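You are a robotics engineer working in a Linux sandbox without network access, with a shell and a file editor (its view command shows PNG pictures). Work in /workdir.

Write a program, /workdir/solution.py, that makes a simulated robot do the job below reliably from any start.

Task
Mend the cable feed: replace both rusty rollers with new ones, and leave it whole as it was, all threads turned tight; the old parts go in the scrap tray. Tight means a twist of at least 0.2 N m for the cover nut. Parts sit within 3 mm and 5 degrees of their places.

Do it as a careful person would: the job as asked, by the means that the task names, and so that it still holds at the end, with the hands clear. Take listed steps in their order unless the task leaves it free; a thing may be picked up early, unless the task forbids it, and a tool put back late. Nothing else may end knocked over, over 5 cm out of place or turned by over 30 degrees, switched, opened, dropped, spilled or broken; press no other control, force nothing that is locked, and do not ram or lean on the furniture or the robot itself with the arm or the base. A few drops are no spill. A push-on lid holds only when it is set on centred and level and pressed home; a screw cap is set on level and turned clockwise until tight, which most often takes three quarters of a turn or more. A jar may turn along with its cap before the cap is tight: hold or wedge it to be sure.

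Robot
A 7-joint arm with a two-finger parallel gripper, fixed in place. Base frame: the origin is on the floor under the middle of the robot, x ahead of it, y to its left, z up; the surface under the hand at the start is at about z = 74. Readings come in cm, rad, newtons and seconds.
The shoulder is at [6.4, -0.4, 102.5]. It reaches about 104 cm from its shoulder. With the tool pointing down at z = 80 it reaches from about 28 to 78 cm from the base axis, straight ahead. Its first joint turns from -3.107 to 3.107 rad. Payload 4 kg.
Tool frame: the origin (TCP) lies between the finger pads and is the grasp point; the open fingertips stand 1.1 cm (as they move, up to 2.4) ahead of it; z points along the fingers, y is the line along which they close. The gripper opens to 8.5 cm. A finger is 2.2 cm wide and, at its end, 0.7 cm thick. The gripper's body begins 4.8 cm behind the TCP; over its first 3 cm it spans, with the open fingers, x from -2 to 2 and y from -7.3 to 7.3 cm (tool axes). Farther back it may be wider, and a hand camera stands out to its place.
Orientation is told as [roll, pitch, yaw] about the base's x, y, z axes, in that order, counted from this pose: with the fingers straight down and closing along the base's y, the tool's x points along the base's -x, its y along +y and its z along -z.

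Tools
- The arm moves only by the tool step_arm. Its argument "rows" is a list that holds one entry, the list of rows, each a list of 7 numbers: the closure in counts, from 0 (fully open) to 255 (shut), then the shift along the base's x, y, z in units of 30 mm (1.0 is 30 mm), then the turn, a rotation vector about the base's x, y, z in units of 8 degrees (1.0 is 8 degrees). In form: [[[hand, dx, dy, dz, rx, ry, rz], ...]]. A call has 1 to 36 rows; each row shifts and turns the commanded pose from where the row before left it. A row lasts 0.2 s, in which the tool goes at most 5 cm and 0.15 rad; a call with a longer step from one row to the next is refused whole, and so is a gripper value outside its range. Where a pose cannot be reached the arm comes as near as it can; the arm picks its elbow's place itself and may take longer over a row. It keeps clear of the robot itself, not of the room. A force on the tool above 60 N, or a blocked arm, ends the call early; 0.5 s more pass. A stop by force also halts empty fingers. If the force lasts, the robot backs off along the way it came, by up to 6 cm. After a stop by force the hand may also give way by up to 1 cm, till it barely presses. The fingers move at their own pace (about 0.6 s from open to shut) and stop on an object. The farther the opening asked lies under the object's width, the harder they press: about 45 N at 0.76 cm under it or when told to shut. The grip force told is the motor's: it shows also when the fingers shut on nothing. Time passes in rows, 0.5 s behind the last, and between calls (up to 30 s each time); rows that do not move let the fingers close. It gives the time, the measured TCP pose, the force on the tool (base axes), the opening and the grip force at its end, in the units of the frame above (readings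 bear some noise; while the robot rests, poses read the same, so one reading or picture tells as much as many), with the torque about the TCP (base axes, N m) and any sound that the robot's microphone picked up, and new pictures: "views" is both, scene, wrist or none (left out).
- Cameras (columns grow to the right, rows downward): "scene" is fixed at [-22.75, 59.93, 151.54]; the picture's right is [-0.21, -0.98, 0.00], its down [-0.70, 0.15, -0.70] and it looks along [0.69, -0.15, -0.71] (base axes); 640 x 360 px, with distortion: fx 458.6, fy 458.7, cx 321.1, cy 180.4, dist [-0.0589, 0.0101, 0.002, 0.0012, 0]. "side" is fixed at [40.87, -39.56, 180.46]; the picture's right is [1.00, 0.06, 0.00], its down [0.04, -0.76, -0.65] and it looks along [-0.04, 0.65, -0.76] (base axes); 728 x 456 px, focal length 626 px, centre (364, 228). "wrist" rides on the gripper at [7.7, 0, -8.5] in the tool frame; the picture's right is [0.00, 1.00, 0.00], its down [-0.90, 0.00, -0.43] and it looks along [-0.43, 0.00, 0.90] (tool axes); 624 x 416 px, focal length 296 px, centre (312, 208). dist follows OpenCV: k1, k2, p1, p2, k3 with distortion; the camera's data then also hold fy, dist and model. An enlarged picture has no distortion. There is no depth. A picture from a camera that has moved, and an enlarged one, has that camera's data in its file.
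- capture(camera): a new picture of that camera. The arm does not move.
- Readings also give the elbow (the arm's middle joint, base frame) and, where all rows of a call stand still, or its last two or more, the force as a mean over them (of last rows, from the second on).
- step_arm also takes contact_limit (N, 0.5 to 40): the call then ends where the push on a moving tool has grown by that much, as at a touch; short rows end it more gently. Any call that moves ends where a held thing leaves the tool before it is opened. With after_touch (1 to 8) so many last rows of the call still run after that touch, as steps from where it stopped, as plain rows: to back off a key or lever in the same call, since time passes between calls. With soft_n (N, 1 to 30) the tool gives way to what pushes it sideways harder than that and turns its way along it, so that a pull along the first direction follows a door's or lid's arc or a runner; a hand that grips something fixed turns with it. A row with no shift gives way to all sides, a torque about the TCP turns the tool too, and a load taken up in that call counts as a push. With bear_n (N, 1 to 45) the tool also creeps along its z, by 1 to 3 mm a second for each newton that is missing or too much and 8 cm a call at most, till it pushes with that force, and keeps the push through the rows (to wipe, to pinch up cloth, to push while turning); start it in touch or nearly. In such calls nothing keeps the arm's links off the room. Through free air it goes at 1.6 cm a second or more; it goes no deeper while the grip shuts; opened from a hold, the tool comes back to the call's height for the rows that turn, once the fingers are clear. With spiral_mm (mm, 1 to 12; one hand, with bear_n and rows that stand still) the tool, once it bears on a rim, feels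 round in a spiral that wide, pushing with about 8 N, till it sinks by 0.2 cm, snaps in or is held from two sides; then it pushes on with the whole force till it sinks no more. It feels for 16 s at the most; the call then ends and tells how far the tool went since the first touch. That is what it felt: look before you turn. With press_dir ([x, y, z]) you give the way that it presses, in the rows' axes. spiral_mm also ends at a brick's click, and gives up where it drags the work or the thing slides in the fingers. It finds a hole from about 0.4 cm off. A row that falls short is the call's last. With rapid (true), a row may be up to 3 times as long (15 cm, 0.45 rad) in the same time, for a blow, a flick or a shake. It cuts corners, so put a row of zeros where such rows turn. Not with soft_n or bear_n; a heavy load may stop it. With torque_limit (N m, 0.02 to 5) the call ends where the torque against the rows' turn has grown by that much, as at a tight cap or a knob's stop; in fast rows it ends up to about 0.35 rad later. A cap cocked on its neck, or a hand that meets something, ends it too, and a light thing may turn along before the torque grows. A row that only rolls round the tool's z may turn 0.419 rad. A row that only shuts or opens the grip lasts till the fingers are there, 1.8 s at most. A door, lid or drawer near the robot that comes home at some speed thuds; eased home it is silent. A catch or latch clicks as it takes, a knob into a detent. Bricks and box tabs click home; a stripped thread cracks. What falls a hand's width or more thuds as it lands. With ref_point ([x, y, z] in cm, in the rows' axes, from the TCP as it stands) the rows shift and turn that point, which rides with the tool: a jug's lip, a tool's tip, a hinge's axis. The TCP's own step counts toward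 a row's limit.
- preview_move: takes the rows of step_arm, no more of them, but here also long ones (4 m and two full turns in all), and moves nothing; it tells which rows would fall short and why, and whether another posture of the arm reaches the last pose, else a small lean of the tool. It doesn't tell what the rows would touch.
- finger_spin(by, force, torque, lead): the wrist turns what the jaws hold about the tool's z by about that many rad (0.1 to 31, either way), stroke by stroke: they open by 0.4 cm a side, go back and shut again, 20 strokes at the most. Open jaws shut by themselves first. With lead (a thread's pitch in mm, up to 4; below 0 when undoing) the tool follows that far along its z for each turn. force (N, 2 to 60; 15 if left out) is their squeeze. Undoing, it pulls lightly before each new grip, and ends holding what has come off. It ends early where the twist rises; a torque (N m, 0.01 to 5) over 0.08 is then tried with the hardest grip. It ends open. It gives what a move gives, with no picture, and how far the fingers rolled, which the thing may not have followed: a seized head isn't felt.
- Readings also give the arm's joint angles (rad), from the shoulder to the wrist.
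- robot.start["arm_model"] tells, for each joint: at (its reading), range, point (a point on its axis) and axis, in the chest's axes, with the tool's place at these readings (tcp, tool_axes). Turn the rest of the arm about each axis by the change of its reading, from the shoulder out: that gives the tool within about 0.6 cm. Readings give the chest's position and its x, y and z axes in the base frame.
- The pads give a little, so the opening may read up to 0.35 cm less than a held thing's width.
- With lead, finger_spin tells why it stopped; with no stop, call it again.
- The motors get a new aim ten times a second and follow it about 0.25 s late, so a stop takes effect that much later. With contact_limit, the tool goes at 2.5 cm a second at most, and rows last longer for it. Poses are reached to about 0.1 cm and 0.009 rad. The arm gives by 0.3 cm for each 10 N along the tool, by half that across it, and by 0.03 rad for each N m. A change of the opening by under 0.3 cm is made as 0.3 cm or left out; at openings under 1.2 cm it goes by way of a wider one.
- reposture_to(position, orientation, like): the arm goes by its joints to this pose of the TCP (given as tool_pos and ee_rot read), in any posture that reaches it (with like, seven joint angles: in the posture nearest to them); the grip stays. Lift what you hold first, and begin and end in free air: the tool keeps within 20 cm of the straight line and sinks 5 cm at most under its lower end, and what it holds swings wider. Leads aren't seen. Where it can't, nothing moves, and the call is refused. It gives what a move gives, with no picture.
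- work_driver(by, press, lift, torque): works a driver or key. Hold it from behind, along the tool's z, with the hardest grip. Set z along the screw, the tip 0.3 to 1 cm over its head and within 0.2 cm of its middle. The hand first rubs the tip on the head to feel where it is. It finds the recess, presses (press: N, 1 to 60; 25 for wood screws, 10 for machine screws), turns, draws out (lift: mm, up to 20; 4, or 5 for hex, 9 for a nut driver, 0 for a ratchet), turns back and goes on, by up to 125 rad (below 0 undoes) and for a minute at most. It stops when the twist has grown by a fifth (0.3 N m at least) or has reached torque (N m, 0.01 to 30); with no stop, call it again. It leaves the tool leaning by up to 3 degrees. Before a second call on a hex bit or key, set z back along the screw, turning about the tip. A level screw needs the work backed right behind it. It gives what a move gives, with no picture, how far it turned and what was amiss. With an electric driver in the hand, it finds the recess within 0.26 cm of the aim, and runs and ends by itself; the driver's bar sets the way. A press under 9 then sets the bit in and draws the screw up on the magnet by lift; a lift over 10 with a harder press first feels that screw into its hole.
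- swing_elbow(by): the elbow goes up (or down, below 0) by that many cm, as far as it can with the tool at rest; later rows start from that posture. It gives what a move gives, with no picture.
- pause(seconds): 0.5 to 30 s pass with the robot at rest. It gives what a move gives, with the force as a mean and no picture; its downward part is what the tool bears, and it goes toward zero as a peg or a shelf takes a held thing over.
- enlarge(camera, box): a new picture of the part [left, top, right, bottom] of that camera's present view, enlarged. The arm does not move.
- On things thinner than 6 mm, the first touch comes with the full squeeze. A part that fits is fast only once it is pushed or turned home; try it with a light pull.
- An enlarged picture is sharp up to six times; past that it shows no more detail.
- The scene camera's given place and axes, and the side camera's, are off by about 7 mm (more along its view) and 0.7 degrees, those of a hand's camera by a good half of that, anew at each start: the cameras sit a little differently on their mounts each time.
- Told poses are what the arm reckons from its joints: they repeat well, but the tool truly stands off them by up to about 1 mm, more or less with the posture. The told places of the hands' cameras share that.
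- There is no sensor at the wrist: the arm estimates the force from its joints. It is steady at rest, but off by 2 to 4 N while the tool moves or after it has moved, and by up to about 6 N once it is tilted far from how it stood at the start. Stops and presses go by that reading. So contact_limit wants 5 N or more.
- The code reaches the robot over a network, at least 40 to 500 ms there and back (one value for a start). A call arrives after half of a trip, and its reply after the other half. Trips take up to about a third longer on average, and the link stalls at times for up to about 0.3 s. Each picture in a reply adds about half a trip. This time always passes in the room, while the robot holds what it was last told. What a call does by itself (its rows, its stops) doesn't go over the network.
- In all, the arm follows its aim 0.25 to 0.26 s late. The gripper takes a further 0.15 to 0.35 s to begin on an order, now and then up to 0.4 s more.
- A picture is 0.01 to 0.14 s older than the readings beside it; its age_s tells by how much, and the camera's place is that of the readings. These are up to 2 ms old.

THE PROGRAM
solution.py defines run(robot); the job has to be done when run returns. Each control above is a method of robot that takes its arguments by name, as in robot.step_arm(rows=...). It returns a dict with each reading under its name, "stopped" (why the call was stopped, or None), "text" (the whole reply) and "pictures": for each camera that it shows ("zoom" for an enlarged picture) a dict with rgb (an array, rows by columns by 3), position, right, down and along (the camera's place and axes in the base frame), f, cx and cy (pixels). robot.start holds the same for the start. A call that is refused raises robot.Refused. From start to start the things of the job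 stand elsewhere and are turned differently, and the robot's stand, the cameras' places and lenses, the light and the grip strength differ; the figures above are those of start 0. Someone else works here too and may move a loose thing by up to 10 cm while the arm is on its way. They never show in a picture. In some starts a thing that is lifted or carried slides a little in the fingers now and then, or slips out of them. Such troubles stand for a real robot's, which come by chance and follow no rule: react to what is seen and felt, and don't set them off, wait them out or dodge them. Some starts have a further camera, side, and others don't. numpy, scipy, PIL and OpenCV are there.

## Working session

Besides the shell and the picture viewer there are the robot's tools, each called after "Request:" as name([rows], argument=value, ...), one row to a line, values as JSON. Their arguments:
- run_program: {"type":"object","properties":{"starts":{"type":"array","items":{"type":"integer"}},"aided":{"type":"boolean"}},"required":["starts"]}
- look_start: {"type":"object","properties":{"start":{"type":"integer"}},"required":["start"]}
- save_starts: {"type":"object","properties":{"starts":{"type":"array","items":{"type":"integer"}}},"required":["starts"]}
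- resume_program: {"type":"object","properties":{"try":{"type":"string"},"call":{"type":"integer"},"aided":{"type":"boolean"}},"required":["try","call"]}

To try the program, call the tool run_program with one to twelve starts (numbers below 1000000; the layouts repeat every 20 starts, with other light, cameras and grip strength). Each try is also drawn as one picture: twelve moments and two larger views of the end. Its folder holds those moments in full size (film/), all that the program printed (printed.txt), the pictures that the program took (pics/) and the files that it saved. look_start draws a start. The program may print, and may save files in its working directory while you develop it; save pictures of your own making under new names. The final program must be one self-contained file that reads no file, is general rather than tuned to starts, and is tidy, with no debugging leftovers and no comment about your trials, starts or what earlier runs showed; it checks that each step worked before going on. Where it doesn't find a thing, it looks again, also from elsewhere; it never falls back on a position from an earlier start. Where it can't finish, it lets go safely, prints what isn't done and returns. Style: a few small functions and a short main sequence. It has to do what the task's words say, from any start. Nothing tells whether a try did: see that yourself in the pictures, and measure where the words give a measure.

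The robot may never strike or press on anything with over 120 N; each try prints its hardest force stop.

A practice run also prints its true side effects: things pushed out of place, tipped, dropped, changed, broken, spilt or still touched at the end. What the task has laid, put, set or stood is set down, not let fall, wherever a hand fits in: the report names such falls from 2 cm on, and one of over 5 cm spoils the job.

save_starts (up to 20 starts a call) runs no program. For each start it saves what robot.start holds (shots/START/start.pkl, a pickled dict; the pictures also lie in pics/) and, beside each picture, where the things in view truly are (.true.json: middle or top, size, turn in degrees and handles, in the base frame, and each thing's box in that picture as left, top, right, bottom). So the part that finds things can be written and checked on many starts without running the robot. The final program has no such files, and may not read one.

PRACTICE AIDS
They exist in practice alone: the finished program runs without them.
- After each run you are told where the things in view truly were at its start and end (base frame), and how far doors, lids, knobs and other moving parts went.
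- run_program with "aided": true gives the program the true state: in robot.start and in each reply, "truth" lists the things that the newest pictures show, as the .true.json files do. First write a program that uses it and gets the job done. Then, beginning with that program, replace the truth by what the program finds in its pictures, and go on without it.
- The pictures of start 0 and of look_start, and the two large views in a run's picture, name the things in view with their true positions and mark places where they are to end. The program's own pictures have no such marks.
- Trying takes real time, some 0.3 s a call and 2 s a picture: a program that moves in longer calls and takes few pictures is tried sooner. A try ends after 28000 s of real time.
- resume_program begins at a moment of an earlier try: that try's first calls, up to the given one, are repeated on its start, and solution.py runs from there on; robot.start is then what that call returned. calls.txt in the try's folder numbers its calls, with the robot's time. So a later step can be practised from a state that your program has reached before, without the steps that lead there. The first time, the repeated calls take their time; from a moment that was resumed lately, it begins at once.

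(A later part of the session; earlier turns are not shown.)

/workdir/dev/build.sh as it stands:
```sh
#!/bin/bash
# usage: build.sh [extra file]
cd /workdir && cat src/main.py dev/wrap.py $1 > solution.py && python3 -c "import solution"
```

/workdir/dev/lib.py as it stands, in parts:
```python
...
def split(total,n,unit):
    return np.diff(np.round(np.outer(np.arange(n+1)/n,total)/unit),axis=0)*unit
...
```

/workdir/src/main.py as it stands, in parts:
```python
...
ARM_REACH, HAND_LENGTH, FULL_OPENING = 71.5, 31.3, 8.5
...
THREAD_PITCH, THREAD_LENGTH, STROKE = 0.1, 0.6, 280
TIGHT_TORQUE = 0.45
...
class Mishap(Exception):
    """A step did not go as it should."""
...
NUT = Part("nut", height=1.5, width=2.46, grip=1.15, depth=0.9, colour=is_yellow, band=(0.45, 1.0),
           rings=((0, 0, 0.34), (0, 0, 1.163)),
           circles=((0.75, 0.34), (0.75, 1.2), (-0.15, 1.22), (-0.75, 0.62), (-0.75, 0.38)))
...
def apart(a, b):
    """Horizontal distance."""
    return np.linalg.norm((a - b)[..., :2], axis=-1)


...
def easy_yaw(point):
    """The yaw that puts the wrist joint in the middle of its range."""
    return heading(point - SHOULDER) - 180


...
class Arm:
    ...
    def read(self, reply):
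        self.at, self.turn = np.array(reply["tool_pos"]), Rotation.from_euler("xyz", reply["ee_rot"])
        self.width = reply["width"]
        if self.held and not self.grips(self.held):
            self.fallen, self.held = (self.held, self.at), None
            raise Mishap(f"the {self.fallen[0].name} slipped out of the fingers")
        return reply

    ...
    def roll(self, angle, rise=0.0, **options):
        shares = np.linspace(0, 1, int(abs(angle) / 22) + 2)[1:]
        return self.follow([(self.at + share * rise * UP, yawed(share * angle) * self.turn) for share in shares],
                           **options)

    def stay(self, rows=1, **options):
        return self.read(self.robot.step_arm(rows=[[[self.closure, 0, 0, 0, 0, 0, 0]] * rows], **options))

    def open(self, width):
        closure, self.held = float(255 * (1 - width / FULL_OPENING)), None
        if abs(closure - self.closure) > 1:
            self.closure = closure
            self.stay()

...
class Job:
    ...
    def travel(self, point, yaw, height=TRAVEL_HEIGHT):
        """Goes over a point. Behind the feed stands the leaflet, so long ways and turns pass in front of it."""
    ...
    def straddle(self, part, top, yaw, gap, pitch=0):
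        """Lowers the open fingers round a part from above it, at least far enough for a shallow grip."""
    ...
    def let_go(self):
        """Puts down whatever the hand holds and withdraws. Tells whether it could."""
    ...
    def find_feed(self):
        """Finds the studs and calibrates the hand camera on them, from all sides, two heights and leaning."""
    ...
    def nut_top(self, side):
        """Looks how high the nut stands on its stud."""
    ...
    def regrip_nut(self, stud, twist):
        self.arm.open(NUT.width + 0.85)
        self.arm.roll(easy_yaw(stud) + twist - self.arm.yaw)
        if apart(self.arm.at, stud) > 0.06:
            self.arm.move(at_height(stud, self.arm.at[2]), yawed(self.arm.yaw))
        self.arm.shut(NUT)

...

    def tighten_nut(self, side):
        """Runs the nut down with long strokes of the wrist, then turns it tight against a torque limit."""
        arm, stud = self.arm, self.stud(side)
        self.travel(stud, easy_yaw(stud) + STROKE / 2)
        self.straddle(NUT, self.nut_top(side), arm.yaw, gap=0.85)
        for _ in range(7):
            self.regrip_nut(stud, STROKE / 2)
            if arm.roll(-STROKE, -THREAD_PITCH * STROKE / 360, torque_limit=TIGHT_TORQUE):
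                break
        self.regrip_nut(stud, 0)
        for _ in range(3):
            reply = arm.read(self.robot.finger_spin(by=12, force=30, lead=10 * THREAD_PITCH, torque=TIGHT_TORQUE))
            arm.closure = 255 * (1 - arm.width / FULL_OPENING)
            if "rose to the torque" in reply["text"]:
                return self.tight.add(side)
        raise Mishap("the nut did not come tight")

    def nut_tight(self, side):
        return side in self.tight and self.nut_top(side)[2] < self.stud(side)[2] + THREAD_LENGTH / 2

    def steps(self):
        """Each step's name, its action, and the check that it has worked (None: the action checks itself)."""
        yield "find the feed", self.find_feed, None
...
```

```bash
cd /workdir; for r in 020_start33 020_start29 019_start37; do echo $r; grep -n "finger\|torque_limit" runs/$r/log.txt | cut -c1-330 | tail -12; tail -3 runs/$r/calls.txt; done; grep -h -i "sound\|crack\|click\|thud" runs/020_*/log.txt | cut -c1-250 | head; for r in runs/019_* runs/020_*; do echo -n "$r "; grep -o "w 2.[45][0-9]* [0-9.]*" $r/log.txt | awk '{if($3>m)m=$3}END{print m}'; done
```

```text
020_start33
498: 652.8 #317    . step_a 13 {'torque_limit': 0.45} [52.48, 38.64, 83.01] [-0.2  0.  79.8] F [-0.5, 1.1, 0.6] Mz 0.1 w 2.5 52.9
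503: 666.1 #322    . step_a 13 {'torque_limit': 0.45} [52.48, 38.75, 82.94] [-0.3 -0.2 79.9] F [-0.6, 1.9, 1.1] Mz 0.19 w 2.43 53.4
508: 679.1 #327    . step_a 13 {'torque_limit': 0.45} [52.49, 38.64, 82.85] [-0.2  0.2 79.4] F [1.1, -2.9, 0.3] Mz 0.04 w 2.5 54.3
513: 724.7 #332    . finger  {'by': 12, 'force': 30, 'lead': 1.0, 'torque': 0.45} [52.47, 38.66, 82.74] [   0.    0. -101.] F [0.9, 0.1, 0.1] Mz 0.25 w 3.58 0.1 fingers rolled: 3.822 strokes: 5 stopped: the twist at the wrist rose to the torque asked for
568: 775.7 #367    . step_a 13 {'torque_limit': 0.45} [59.83, 31.32, 83.38] [ 0.  -0.1 69.9] F [0.4, -3.9, 0.8] Mz 0.14 w 2.5 53.8
572: 788.1 #371    . step_a 13 {'torque_limit': 0.45} [59.87, 31.36, 83.27] [ 0.2 -0.3 70.1] F [0.8, -0.4, 1.0] Mz 0.2 w 2.5 53.3
576: 800.1 #375    . step_a 13 {'torque_limit': 0.45} [59.86, 31.34, 83.22] [ 0.  -0.1 70.1] F [-0.4, -3.0, 1.0] Mz 0.2 w 2.5 53.7
580: 812.6 #379    . step_a 13 {'torque_limit': 0.45} [59.85, 31.36, 83.1] [ 0.  -0.3 70. ] F [-0.6, -1.5, 0.9] Mz 0.06 w 2.5 53.0
584: 824.9 #383    . step_a 13 {'torque_limit': 0.45} [59.84, 31.3, 83.01] [ 0.1 -0.1 69.9] F [-0.5, -2.1, 1.5] Mz 0.15 w 2.5 53.3
588: 838.2 #387    . step_a 13 {'torque_limit': 0.45} [59.84, 31.32, 82.93] [ 0.1 -0.2 69.8] F [-1.0, -4.0, 0.0] Mz 0.24 w 2.5 53.6
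592: 851.4 #391    . step_a 13 {'torque_limit': 0.45} [59.87, 31.33, 82.83] [ 0.3 -0.1 70.2] F [0.6, -0.3, 1.3] Mz 0.28 w 2.43 53.4
597: 900.0 #396    . finger  {'by': 12, 'force': 30, 'lead': 1.0, 'torque': 0.45} [59.82, 31.33, 82.76] [ -0.1  -0.7 158.6] F [0.2, -0.7, -0.3] Mz 0.11 w 3.71 0.2 fingers rolled: 3.91 strokes: 5 stopped: the twist at the wrist rose to the torque asked for
399 902.7 s step_arm
400 904.2 s step_arm
401 908.3 s reposture_to
020_start29
472: 652.7 #312    . step_a 13 {'torque_limit': 0.45} [38.32, 38.57, 83.22] [-0.3  0.1 90.9] F [2.0, -1.9, 0.2] Mz 0.1 w 2.48 47.8
476: 665.5 #316    . step_a 13 {'torque_limit': 0.45} [38.3, 38.64, 83.12] [-0.3 -0.1 89.8] F [0.6, -0.2, 0.4] Mz 0.2 w 2.48 47.4
480: 678.1 #320    . step_a 13 {'torque_limit': 0.45} [38.32, 38.57, 83.04] [-0.2  0.  90.1] F [1.1, -1.7, -0.1] Mz 0.11 w 2.44 47.4
484: 711.5 #324    . finger  {'by': 12, 'force': 30, 'lead': 1.0, 'torque': 0.45} [38.38, 38.76, 82.94] [   0.1   -0.3 -128.2] F [0.8, 0.3, 0.5] Mz 0.18 w 3.72 0.0 fingers rolled: 4.154 strokes: 4 stopped: the twist at the wrist rose to the torque asked for
552: 776.5 #365    . step_a 13 {'torque_limit': 0.45} [45.69, 31.34, 83.38] [ 0.  -0.3 78.1] F [0.0, -2.3, 0.1] Mz 0.21 w 2.44 48.0
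556: 788.6 #369    . step_a 13 {'torque_limit': 0.45} [45.66, 31.29, 83.29] [ 0.   0.1 78.2] F [-0.1, -3.6, -1.0] Mz 0.19 w 2.48 47.9
560: 801.2 #373    . step_a 13 {'torque_limit': 0.45} [45.68, 31.36, 83.24] [ 0.  -0.1 78.8] F [0.3, -0.8, 0.1] Mz 0.17 w 2.44 48.1
564: 813.2 #377    . step_a 13 {'torque_limit': 0.45} [45.65, 31.3, 83.15] [ 0.   0.1 78.2] F [-0.8, -3.6, -0.2] Mz 0.04 w 2.48 47.9
568: 825.7 #381    . step_a 13 {'torque_limit': 0.45} [45.69, 31.32, 83.06] [ 0.1 -0.3 78.6] F [-2.3, -1.5, -0.2] Mz 0.1 w 2.48 47.2
572: 837.6 #385    . step_a 13 {'torque_limit': 0.45} [45.68, 31.32, 82.99] [ 0.  -0.1 77.9] F [-1.1, -3.1, -0.1] Mz 0.23 w 2.48 47.2
576: 849.7 #389    . step_a 13 {'torque_limit': 0.45} [45.68, 31.34, 82.93] [ 0.1 -0.1 78. ] F [1.6, -1.4, 0.4] Mz 0.09 w 2.48 47.7
580: 882.8 #393    . finger  {'by': 12, 'force': 30, 'lead': 1.0, 'torque': 0.45} [45.66, 31.39, 83.0] [  0.4   0.1 162.6] F [0.8, 1.1, -0.3] Mz 0.07 w 3.64 0.0 fingers rolled: 3.718 strokes: 4 stopped: the twist at the wrist rose to the torque asked for
396 885.9 s step_arm
397 887.8 s step_arm
398 891.7 s reposture_to
019_start37
469: 675.7 #309    . step_a 13 {'torque_limit': 0.45} [45.41, 31.62, 83.13] [-0.1 -0.2 78.9] F [-0.6, 0.1, 2.0] Mz 0.25 w 2.44 48.3
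473: 687.9 #313    . step_a 13 {'torque_limit': 0.45} [45.42, 31.6, 83.08] [-0.2 -0.2 78.8] F [0.2, -1.6, 0.6] Mz 0.12 w 2.47 48.2
478: 701.8 #318    . step_a 13 {'torque_limit': 0.45} [45.42, 31.6, 83.02] [-0.1  0.  78.6] F [-1.4, -1.3, 0.1] Mz 0.22 w 2.44 48.0
483: 746.9 #323    . finger  {'by': 12, 'force': 30, 'lead': 1.0, 'torque': 0.45} [45.43, 31.69, 82.87] [  0.2  -0.1 -89.6] F [-1.0, 0.5, 0.4] Mz 0.2 w 3.72 0.0 fingers rolled: 4.154 strokes: 5 stopped: the twist at the wrist rose to the torque asked for
538: 807.7 #358    . step_a 13 {'torque_limit': 0.45} [52.75, 24.24, 83.36] [-0.3 -0.1 67.2] F [-1.3, -5.0, 1.1] Mz 0.13 w 2.47 47.6
543: 822.6 #363    . step_a 13 {'torque_limit': 0.45} [52.74, 24.22, 83.29] [-0.4 -0.1 68. ] F [-0.9, -3.8, 1.0] Mz 0.17 w 2.47 48.1
547: 834.9 #367    . step_a 13 {'torque_limit': 0.45} [52.75, 24.22, 83.22] [-0.4 -0.2 67.3] F [-0.5, -4.3, 0.2] Mz 0.21 w 2.47 47.7
552: 848.6 #372    . step_a 13 {'torque_limit': 0.45} [52.76, 24.25, 83.18] [-0.2  0.  67.4] F [-1.0, -0.7, 0.5] Mz 0.18 w 2.47 47.8
557: 862.1 #377    . step_a 13 {'torque_limit': 0.45} [52.78, 24.23, 83.09] [-0.1  0.  66.9] F [-0.6, -4.7, -0.2] Mz 0.17 w 2.47 48.1
562: 875.7 #382    . step_a 13 {'torque_limit': 0.45} [52.74, 24.22, 82.99] [-0.2 -0.2 67.4] F [0.8, -1.9, 1.3] Mz 0.34 w 2.44 47.7
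567: 889.1 #387    . step_a 13 {'torque_limit': 0.45} [52.79, 24.3, 82.92] [-0.2 -0.3 67.5] F [-2.3, -2.2, -0.9] Mz 0.17 w 2.47 47.7
571: 924.8 #391    . finger  {'by': 12, 'force': 30, 'lead': 1.0, 'torque': 0.45} [52.77, 24.28, 82.8] [  -0.2   -0.2 -175.5] F [0.3, -0.8, -0.4] Mz 0.22 w 3.59 0.1 fingers rolled: 4.346 strokes: 4 stopped: the twist at the wrist rose to the torque asked for
394 928.1 s step_arm
395 930.8 s step_arm
396 933.3 s reposture_to
 291.5 #120    . step_a 17  [46.37, 34.64, 86.66] [   0.2    0.1 -103.9] F [0.7, 0.0, -0.2] Mz 0.12 w 0.0 41.5 heard: thud stopped in row 13: the held thing left the tool; the commanded pose is now the measured one
runs/019_start22 41.5
runs/019_start23 41.5
runs/019_start24 42.6
runs/019_start25 42.5
runs/019_start26 48.4
runs/019_start27 49.6
runs/019_start31 54.4
runs/019_start37 48.5
runs/020_start20 44.4
runs/020_start26 48.7
runs/020_start29 48.5
runs/020_start30 54.4
runs/020_start32 39.5
runs/020_start33 54.3
runs/020_start34 52.4
runs/020_start35 39.5
runs/020_start36 44.6
runs/020_start38 41.5
runs/020_start39 49.6
runs/020_start41 48.7
```

```bash
cd /workdir; cat > dev/tight.py <<'E'

# ======== torque curve of the nuts
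def _yaw(r, stud): return [(t['yaw'], t['centre'][2]) for t in r.get('truth') or [] if t['name'] == 'cover nut' and apart(np.array(t['centre']), stud) < 1]
def _curve(job, stud, step, n, label):
    arm = job.arm; out = []; y0 = arm.yaw
    for k in range(n):
        robot = job.robot
        r = arm.read(robot.step_arm(rows=[[[arm.closure, 0, 0, 0, 0, 0, step / 8]] + [[arm.closure, 0, 0, 0, 0, 0, 0]] * 3]))
        out.append('%.0f:%.2f%s' % (arm.yaw - y0, r['moment'][2], '(%d)' % _yaw(r, stud)[0][0] if _yaw(r, stud) else ''))
    _print(label, ' '.join(out))
def _run(robot):
    robot.start = robot.step_arm(rows=[[[0, 0, 0, 0, 0, 0, 0]]], views='both')
    job = Job(robot); job.find_feed(); arm = job.arm
    for side in (-1, 1):
        stud = job.stud(side)
        job.travel(stud, easy_yaw(stud)); job.straddle(NUT, job.nut_top(side), arm.yaw, gap=0.85)
        _curve(job, stud, -4, 4, 'open cw'); _curve(job, stud, 4, 4, 'open ccw')
        job.regrip_nut(stud, 0)
        _curve(job, stud, 2, 6, 'undo'); _curve(job, stud, 6, 14, 'undo'); _curve(job, stud, -5, 26, 'tighten')
        arm.open(3.4)
    job.let_go()
E
bash dev/build.sh dev/tight.py; tail -1 runs/020_start32/calls.txt; tail -1 runs/020_start30/calls.txt
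```

```text
391 982.3 s reposture_to
394 839.8 s reposture_to
```

Request:
resume_program(try="runs/020_start32", call=391, aided=true)

```text
start 32: the program ran to its end; ended at 1250 s after 148 calls; force stops 0; side effects: none; picture: runs/021_start32/film.png
truly, at the start (base frame, cm): feed roller middle [50.7, 43.6, 78.2], turned -45.0 degrees; feed roller middle [37.5, 46.1, 74.8], turned -106.0 degrees; feed roller middle [35.6, 56.0, 74.8], turned 68.0 degrees; feed cover middle [49.1, 42.1, 80.9], turned -45.0 degrees; cover nut middle [45.5, 45.8, 80.9], turned -45.0 degrees; cover nut middle [52.8, 38.4, 80.9], turned -45.0 degrees; rusty roller middle [47.1, 42.6, 78.2], turned -45.0 degrees; rusty roller middle [49.7, 40.0, 78.2], turned -45.0 degrees; scrap top [60.6, 26.0, 74.4], turned 36.0 degrees; scrap tray middle [60.6, 26.0, 75.4], turned 36.0 degrees
truly, at the end (base frame, cm): feed roller middle [50.7, 43.6, 78.2], turned -45.0 degrees; feed roller middle [47.1, 42.7, 78.2], turned -147.0 degrees; feed roller middle [49.7, 40.0, 78.2], turned 110.0 degrees; feed cover middle [49.2, 42.1, 80.9], turned -45.0 degrees; cover nut middle [52.8, 38.4, 80.9], turned -150.0 degrees; cover nut middle [45.5, 45.8, 80.9], turned -138.0 degrees; rusty roller middle [59.3, 28.0, 75.2], turned -85.0 degrees; rusty roller middle [62.1, 23.9, 75.2], turned 157.0 degrees; scrap top [60.6, 26.0, 74.4], turned 36.0 degrees; leaflet middle [64.5, 54.6, 87.3], turned -45.0 degrees; scrap tray middle [60.6, 26.0, 75.4], turned 36.0 degrees
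open cw -4:-0.04(-133) -8:-0.15(-133) -12:-0.08(-133) -16:-0.14(-133)
open ccw 4:-0.26(-133) 8:-0.13(-133) 12:-0.18(-133) 16:-0.45(-133)
undo 1:-0.33(-133) 4:-0.41(-132) 6:-0.61(-132) 8:-0.15(-132) 10:-0.44(-130) 12:-0.28(-129)
undo 6:-0.21(-123) 12:-0.14(-117) 18:-0.16(-111) 24:-0.03(-105) 30:-0.13(-99) 36:-0.05(-93) 42:-0.09(-87) 48:-0.13(-81) 54:-0.30(-75) 60:-0.16(-69) 66:-0.15(-63) 72:-0.10(-57) 78:-0.02(-51) 84:-0.07(-45)
tighten -5:-0.13(-50) -10:-0.09(-55) -15:-0.09(-60) -20:-0.03(-65) -25:-0.15(-70) -30:-0.12(-75) -35:-0.07(-80) -40:-0.11(-85) -45:-0.15(-90) -50:-0.14(-95) -55:-0.21(-100) -60:-0.14(-105) -65:-0.08(-109) -70:-0.11(-114) -75:-0.14(-119) -80:-0.05(-124) -84:-0.02(-128) -90:0.22(-131) -94:0.22(-134) -100:-0.02(-135) -105:0.15(-135) -110:-0.07(-135) -115:-0.03(-136) -119:-0.12(-137) -124:0.00(-138) -130:-0.08(-138)
open cw -4:-0.06(-143) -8:-0.08(-143) -12:-0.12(-143) -16:-0.24(-143)
open ccw 4:-0.26(-143) 8:-0.18(-143) 12:-0.18(-143) 16:-0.12(-143)
undo 2:-0.18(-143) 4:-0.29(-143) 6:-0.33(-142) 8:-0.46(-142) 10:-0.06(-140) 12:-0.28(-138)
undo 6:-0.31(-132) 12:-0.31(-126) 18:-0.10(-121) 24:-0.35(-115) 30:-0.27(-109) 36:-0.17(-103) 42:-0.18(-96) 48:-0.03(-91) 55:-0.23(-84) 60:-0.08(-78) 66:-0.05(-73) 72:-0.11(-67) 78:-0.26(-61) 84:-0.26(-55)
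tighten -5:-0.16(-60) -10:-0.18(-64) -15:-0.33(-69) -20:-0.32(-74) -25:-0.21(-80) -30:-0.25(-85) -35:-0.26(-89) -39:-0.28(-94) -44:-0.10(-99) -50:-0.05(-104) -54:-0.08(-109) -60:-0.08(-114) -65:-0.07(-119) -69:0.02(-124) -74:-0.09(-129) -79:-0.11(-134) -84:0.18(-138) -89:0.12(-142) -94:0.08(-145) -99:0.02(-146) -104:-0.05(-146) -109:0.14(-146) -114:0.06(-147) -119:0.38(-149) -124:0.16(-150) -129:0.04(-150)
```

```bash
cd /workdir; cat > dev/tight.py <<'E'

# ======== torque curve of the nuts
def _yaw(r, stud): return [(t['yaw'], t['centre'][2]) for t in r.get('truth') or [] if t['name'] == 'cover nut' and apart(np.array(t['centre']), stud) < 1]
def _curve(job, stud, step, n, label, reps=4):
    arm = job.arm; out = []; y0 = arm.yaw; robot = job.robot
    for k in range(n):
        r = arm.read(robot.step_arm(rows=[[[arm.closure, 0, 0, 0, 0, 0, step / 8]]]))
        m = [r['moment'][2]] + [arm.stay()['moment'][2] for _ in range(reps - 1)]
        out.append('%.0f:%.2f~%.2f%s' % (arm.yaw - y0, np.mean(m), np.std(m), '(%d)' % _yaw(r, stud)[0][0] if _yaw(r, stud) else ''))
    _print(label, ' '.join(out))
def _run(robot):
    job = Job(robot); job.find_feed(); arm = job.arm
    for side in (-1, 1):
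        stud = job.stud(side)
        job.travel(stud, easy_yaw(stud)); job.straddle(NUT, job.nut_top(side), arm.yaw, gap=0.85)
        _curve(job, stud, -4, 4, 'open cw'); _curve(job, stud, 4, 4, 'open ccw')
        job.regrip_nut(stud, 0)
        _curve(job, stud, 2, 14, 'undo'); _curve(job, stud, -10, 8, 'tighten', 1); _curve(job, stud, -3, 26, 'tighten')
        for k in range(3):
            job.regrip_nut(stud, 100); arm.roll(-200); r = arm.stay(); _print('hard', _yaw(r, stud), r['moment'][2], r['finger_force'], [l for l in r['text'].split('\n') if 'heard' in l])
        job.regrip_nut(stud, 0)
        _curve(job, stud, 3, 16, 'undo')
        arm.open(3.4)
    job.let_go()
E
bash dev/build.sh dev/tight.py
```

```text
(no output)
```

Request:
run_program(starts=[32,30], aided=true)

```text
start 32: the program ran to its end; ended at 773 s after 607 calls; force stops 0; side effects: none; picture: runs/022_start32/film.png
truly, at the start (base frame, cm): feed roller middle [50.7, 43.6, 78.2], turned -45.0 degrees; feed roller middle [37.5, 46.1, 74.8], turned -106.0 degrees; feed roller middle [35.6, 56.0, 74.8], turned 68.0 degrees; feed cover middle [49.1, 42.1, 80.9], turned -45.0 degrees; cover nut middle [45.5, 45.8, 80.9], turned -45.0 degrees; cover nut middle [52.8, 38.4, 80.9], turned -45.0 degrees; rusty roller middle [47.1, 42.6, 78.2], turned -45.0 degrees; rusty roller middle [49.7, 40.0, 78.2], turned -45.0 degrees; scrap top [60.6, 26.0, 74.4], turned 36.0 degrees; scrap tray middle [60.6, 26.0, 75.4], turned 36.0 degrees
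truly, at the end (base frame, cm): feed roller middle [50.7, 43.6, 78.2], turned -45.0 degrees; feed roller middle [37.5, 46.1, 74.8], turned -106.0 degrees; feed roller middle [35.6, 56.0, 74.8], turned 68.0 degrees; feed cover middle [49.1, 42.1, 80.9], turned -45.0 degrees; cover nut middle [45.5, 45.8, 80.9], turned -77.0 degrees; cover nut middle [52.8, 38.4, 80.9], turned -85.0 degrees; rusty roller middle [47.1, 42.6, 78.2], turned -45.0 degrees; rusty roller middle [49.7, 40.0, 78.2], turned -45.0 degrees; scrap top [60.6, 26.0, 74.4], turned 36.0 degrees; leaflet middle [64.5, 54.6, 87.3], turned -45.0 degrees; scrap tray middle [60.6, 26.0, 75.4], turned 36.0 degrees
6) -60:0.13~0.00(-76) -70:0.33~0.00(-78) -79:0.36~0.00(-80)
tighten -3:0.04~0.14(-81) -6:0.09~0.12(-82) -9:0.07~0.07(-83) -12:0.06~0.12(-84) -16:-0.06~0.13(-84) -19:0.04~0.08(-84) -22:0.04~0.08(-85) -25:-0.08~0.08(-85) -28:-0.04~0.11(-85) -30:0.12~0.12(-85) -34:0.12~0.09(-85) -36:0.03~0.12(-86) -40:0.04~0.09(-86) -43:0.04~0.14(-87) -46:-0.00~0.12(-87) -49:0.02~0.07(-87) -52:-0.01~0.16(-87) -55:0.18~0.13(-88) -57:0.14~0.18(-88) -60:0.05~0.11(-89) -64:0.05~0.19(-89) -67:-0.12~0.14(-89) -70:0.05~0.10(-89) -73:-0.04~0.16(-89) -76:-0.18~0.11(-89) -79:-0.04~0.08(-90)
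hard [(-91.0, 80.9)] -0.08 39.0 []
hard [(-92.0, 80.9)] 0.06 39.3 []
hard [(-92.0, 80.9)] -0.05 39.1 []
undo 3:-0.18~0.14(-92) 6:-0.24~0.11(-92) 9:-0.36~0.08(-91) 12:-0.26~0.20(-90) 15:-0.37~0.17(-89) 18:-0.21~0.20(-89) 21:-0.05~0.15(-88) 24:-0.17~0.15(-88) 27:-0.20~0.05(-87) 30:-0.23~0.11(-87) 33:-0.30~0.12(-87) 36:-0.38~0.21(-86) 39:-0.38~0.12(-86) 42:-0.16~0.18(-83) 45:-0.23~0.12(-80) 48:-0.34~0.10(-78)
open cw -4:-0.13~0.00(-45) -8:-0.32~0.00(-45) -12:-0.15~0.00(-45) -16:-0.22~0.00(-45)
open ccw 4:-0.08~0.00(-45) 8:-0.07~0.00(-45) 12:-0.13~0.00(-45) 16:-0.07~0.02(-45)
undo 2:-0.10~0.04(-43) 4:-0.07~0.01(-41) 6:-0.05~0.04(-39) 8:-0.08~0.03(-37) 10:-0.14~0.03(-35) 12:-0.16~0.02(-33) 14:-0.12~0.04(-31) 16:-0.21~0.01(-30) 18:-0.19~0.02(-28) 20:-0.23~0.01(-25) 22:-0.23~0.01(-24) 24:-0.22~0.02(-22) 26:-0.13~0.01(-20) 28:-0.17~0.01(-18)
tighten -10:-0.22~0.00(-27) -20:-0.17~0.00(-38) -30:-0.08~0.00(-47) -40:-0.08~0.00(-57) -50:-0.02~0.00(-67) -59:0.24~0.00(-73) -69:0.21~0.00(-79) -79:0.25~0.00(-83)
tighten -4:0.05~0.15(-83) -7:0.22~0.09(-84) -10:0.07~0.18(-84) -13:-0.09~0.15(-84) -16:-0.14~0.12(-84) -19:-0.01~0.09(-84) -22:0.09~0.12(-84) -25:0.07~0.13(-85) -28:0.13~0.12(-85) -31:0.00~0.09(-86) -34:-0.11~0.16(-86) -37:-0.08~0.11(-86) -40:0.06~0.13(-86) -43:0.04~0.14(-87) -46:0.22~0.15(-87) -48:0.19~0.16(-88) -52:0.02~0.16(-88) -55:-0.03~0.12(-88) -58:0.01~0.08(-89) -61:-0.16~0.12(-89) -64:-0.08~0.08(-89) -67:-0.08~0.18(-89) -70:-0.06~0.14(-89) -73:0.08~0.13(-89) -76:0.10~0.14(-90) -79:-0.05~0.13(-90)
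hard [(-91.0, 80.9)] -0.03 39.3 []
hard [(-92.0, 80.9)] 0.16 39.2 []
hard [(-93.0, 80.9)] -0.06 38.4 []
undo 3:-0.30~0.10(-93) 6:-0.34~0.18(-93) 9:-0.39~0.06(-92) 12:-0.15~0.11(-92) 15:-0.24~0.14(-91) 18:-0.38~0.15(-91) 21:-0.26~0.15(-90) 24:-0.27~0.20(-89) 27:-0.26~0.14(-89) 30:-0.38~0.16(-88) 33:-0.20~0.16(-87) 36:-0.35~0.14(-87) 39:-0.16~0.13(-87) 42:-0.25~0.09(-86) 45:-0.27~0.12(-86) 48:-0.31~0.14(-86)

start 30: the program ran to its end; ended at 558 s after 609 calls; force stops 0; side effects: none; picture: runs/022_start30/film.png
truly, at the start (base frame, cm): feed roller middle [52.1, 49.3, 74.8], turned 131.0 degrees; feed roller middle [60.7, 39.5, 74.8], turned 67.0 degrees; feed cover middle [52.7, 38.5, 80.9], turned -45.0 degrees; cover nut middle [49.0, 42.2, 80.9], turned -45.0 degrees; cover nut middle [56.4, 34.9, 80.9], turned -45.0 degrees; rusty roller middle [50.6, 39.1, 78.2], turned -45.0 degrees; rusty roller middle [53.2, 36.5, 78.2], turned -45.0 degrees; scrap top [66.1, 18.7, 74.4], turned -63.0 degrees; scrap tray middle [66.1, 18.7, 75.4], turned -63.0 degrees
truly, at the end (base frame, cm): feed roller middle [54.2, 40.1, 78.2], turned -45.0 degrees; feed roller middle [52.1, 49.3, 74.8], turned 131.0 degrees; feed roller middle [60.7, 39.5, 74.8], turned 67.0 degrees; feed cover middle [52.7, 38.5, 80.9], turned -45.0 degrees; cover nut middle [49.0, 42.2, 80.9], turned -59.0 degrees; cover nut middle [56.4, 34.9, 80.9], turned -68.0 degrees; rusty roller middle [50.6, 39.1, 78.2], turned -45.0 degrees; rusty roller middle [53.2, 36.5, 78.2], turned -45.0 degrees; scrap top [66.1, 18.7, 74.4], turned -63.0 degrees; leaflet middle [66.1, 53.7, 87.3], turned -45.0 degrees; scrap tray middle [66.1, 18.7, 75.4], turned -63.0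 degrees
13~0.00(-37) -30:0.18~0.00(-47) -39:0.32~0.00(-57) -49:0.51~0.00(-66) -59:0.28~0.00(-72) -69:0.59~0.00(-76) -79:0.62~0.00(-83)
tighten -4:0.43~0.12(-84) -6:0.49~0.08(-85) -10:0.43~0.09(-85) -13:0.48~0.13(-86) -16:0.38~0.06(-86) -19:0.29~0.07(-86) -22:0.36~0.07(-86) -25:0.44~0.09(-86) -28:0.40~0.10(-86) -31:0.45~0.11(-87) -34:0.46~0.08(-87) -36:0.38~0.11(-87) -40:0.35~0.12(-88) -43:0.23~0.09(-88) -46:0.35~0.11(-88) -48:0.42~0.14(-88) -51:0.48~0.14(-89) -55:0.32~0.09(-89) -57:0.39~0.11(-90) -61:0.28~0.12(-90) -64:0.17~0.12(-90) -67:0.21~0.11(-90) -70:0.22~0.10(-90) -73:0.27~0.09(-90) -76:0.34~0.08(-90) -79:0.48~0.14(-91)
hard [(-92.0, 80.9)] 0.09 54.0 []
hard [(-93.0, 80.9)] 0.02 53.9 []
hard [(-94.0, 80.9)] 0.32 54.0 []
undo 3:0.02~0.16(-93) 6:0.07~0.17(-93) 9:0.02~0.15(-93) 12:0.20~0.25(-92) 15:0.02~0.10(-92) 18:-0.04~0.14(-89) 21:0.05~0.15(-86) 24:-0.07~0.09(-84) 27:0.03~0.07(-81) 30:-0.12~0.10(-78) 33:0.01~0.07(-75) 36:-0.11~0.06(-72) 39:-0.06~0.11(-69) 42:-0.03~0.07(-66) 45:0.10~0.11(-63) 48:0.12~0.07(-59)
open cw -4:0.15~0.00(-45) -8:0.12~0.00(-45) -12:0.07~0.00(-45) -16:0.11~0.00(-45)
open ccw 4:0.10~0.00(-45) 8:0.21~0.01(-45) 12:0.20~0.00(-45) 16:0.14~0.01(-45)
undo 2:0.02~0.02(-43) 4:0.00~0.01(-41) 6:0.07~0.03(-39) 8:0.07~0.01(-37) 10:0.07~0.01(-35) 12:0.10~0.01(-33) 14:0.08~0.01(-31) 16:0.10~0.01(-29) 18:0.16~0.01(-27) 20:0.19~0.02(-25) 22:0.15~0.01(-23) 24:0.11~0.00(-21) 26:0.13~0.00(-19) 28:0.08~0.01(-17)
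tighten -10:0.21~0.00(-27) -20:0.19~0.00(-37) -30:0.16~0.00(-47) -40:0.27~0.00(-57) -50:0.37~0.00(-66) -59:0.48~0.00(-76) -69:0.62~0.00(-83) -79:0.58~0.00(-86)
tighten -4:0.33~0.09(-86) -7:0.28~0.11(-86) -10:0.20~0.13(-86) -12:0.24~0.07(-86) -15:0.36~0.08(-86) -18:0.41~0.14(-86) -21:0.29~0.11(-87) -24:0.27~0.04(-87) -28:0.30~0.12(-88) -30:0.27~0.10(-88) -34:0.27~0.08(-88) -37:0.38~0.11(-88) -39:0.43~0.14(-88) -42:0.46~0.11(-89) -45:0.35~0.13(-89) -48:0.33~0.14(-90) -52:0.34~0.10(-90) -55:0.31~0.13(-91) -58:0.22~0.13(-91) -61:0.27~0.09(-91) -64:0.30~0.16(-91) -66:0.49~0.10(-91) -69:0.47~0.11(-91) -72:0.39~0.14(-91) -75:0.37~0.10(-92) -79:0.35~0.12(-92)
hard [(-93.0, 80.9)] 0.17 54.0 []
hard [(-94.0, 80.9)] 0.31 53.3 []
hard [(-95.0, 80.9)] 0.44 53.8 []
undo 3:0.12~0.17(-95) 6:-0.00~0.15(-94) 9:0.09~0.06(-94) 12:0.20~0.18(-94) 15:0.19~0.08(-93) 18:0.05~0.08(-93) 21:-0.01~0.10(-93) 24:-0.11~0.13(-91) 27:-0.24~0.06(-89) 30:-0.07~0.12(-86) 33:-0.08~0.08(-83) 36:-0.01~0.16(-80) 39:-0.01~0.14(-77) 42:-0.07~0.09(-74) 45:0.03~0.08(-71) 48:0.07~0.04(-68)
```

```bash
cd /workdir; python3 - <<'E'
s=open('src/main.py').read()
old=s[s.index("    def tighten_nut(self, side):"):s.index("    def nut_tight(self, side):")]
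new='''    def tighten_nut(self, side):
        """Runs the nut down with long strokes of the wrist and turns it tight. As the torque reading is rough,
        a last short turn follows, as firm as the fingers can make it."""
        arm, stud = self.arm, self.stud(side)
        self.travel(stud, easy_yaw(stud) + STROKE / 2)
        self.straddle(NUT, self.nut_top(side), arm.yaw, gap=0.85)
        for _ in range(7):
            self.regrip_nut(stud, STROKE / 2)
            if arm.roll(-STROKE, -THREAD_PITCH * STROKE / 360, torque_limit=TIGHT_TORQUE):
                break
        self.regrip_nut(stud, 0)
        for _ in range(3):
            reply = arm.read(self.robot.finger_spin(by=12, force=30, lead=10 * THREAD_PITCH, torque=TIGHT_TORQUE))
            arm.closure = 255 * (1 - arm.width / FULL_OPENING)
            if "rose to the torque" in reply["text"]:
                self.regrip_nut(stud, 30)
                arm.roll(-60)
                arm.open(NUT.width + 0.85)
                return self.tight.add(side)
        raise Mishap("the nut did not come tight")

'''
s=s.replace(old,new)
open('src/main.py','w').write(s)
E
bash dev/build.sh
```

```text
(no output)
```

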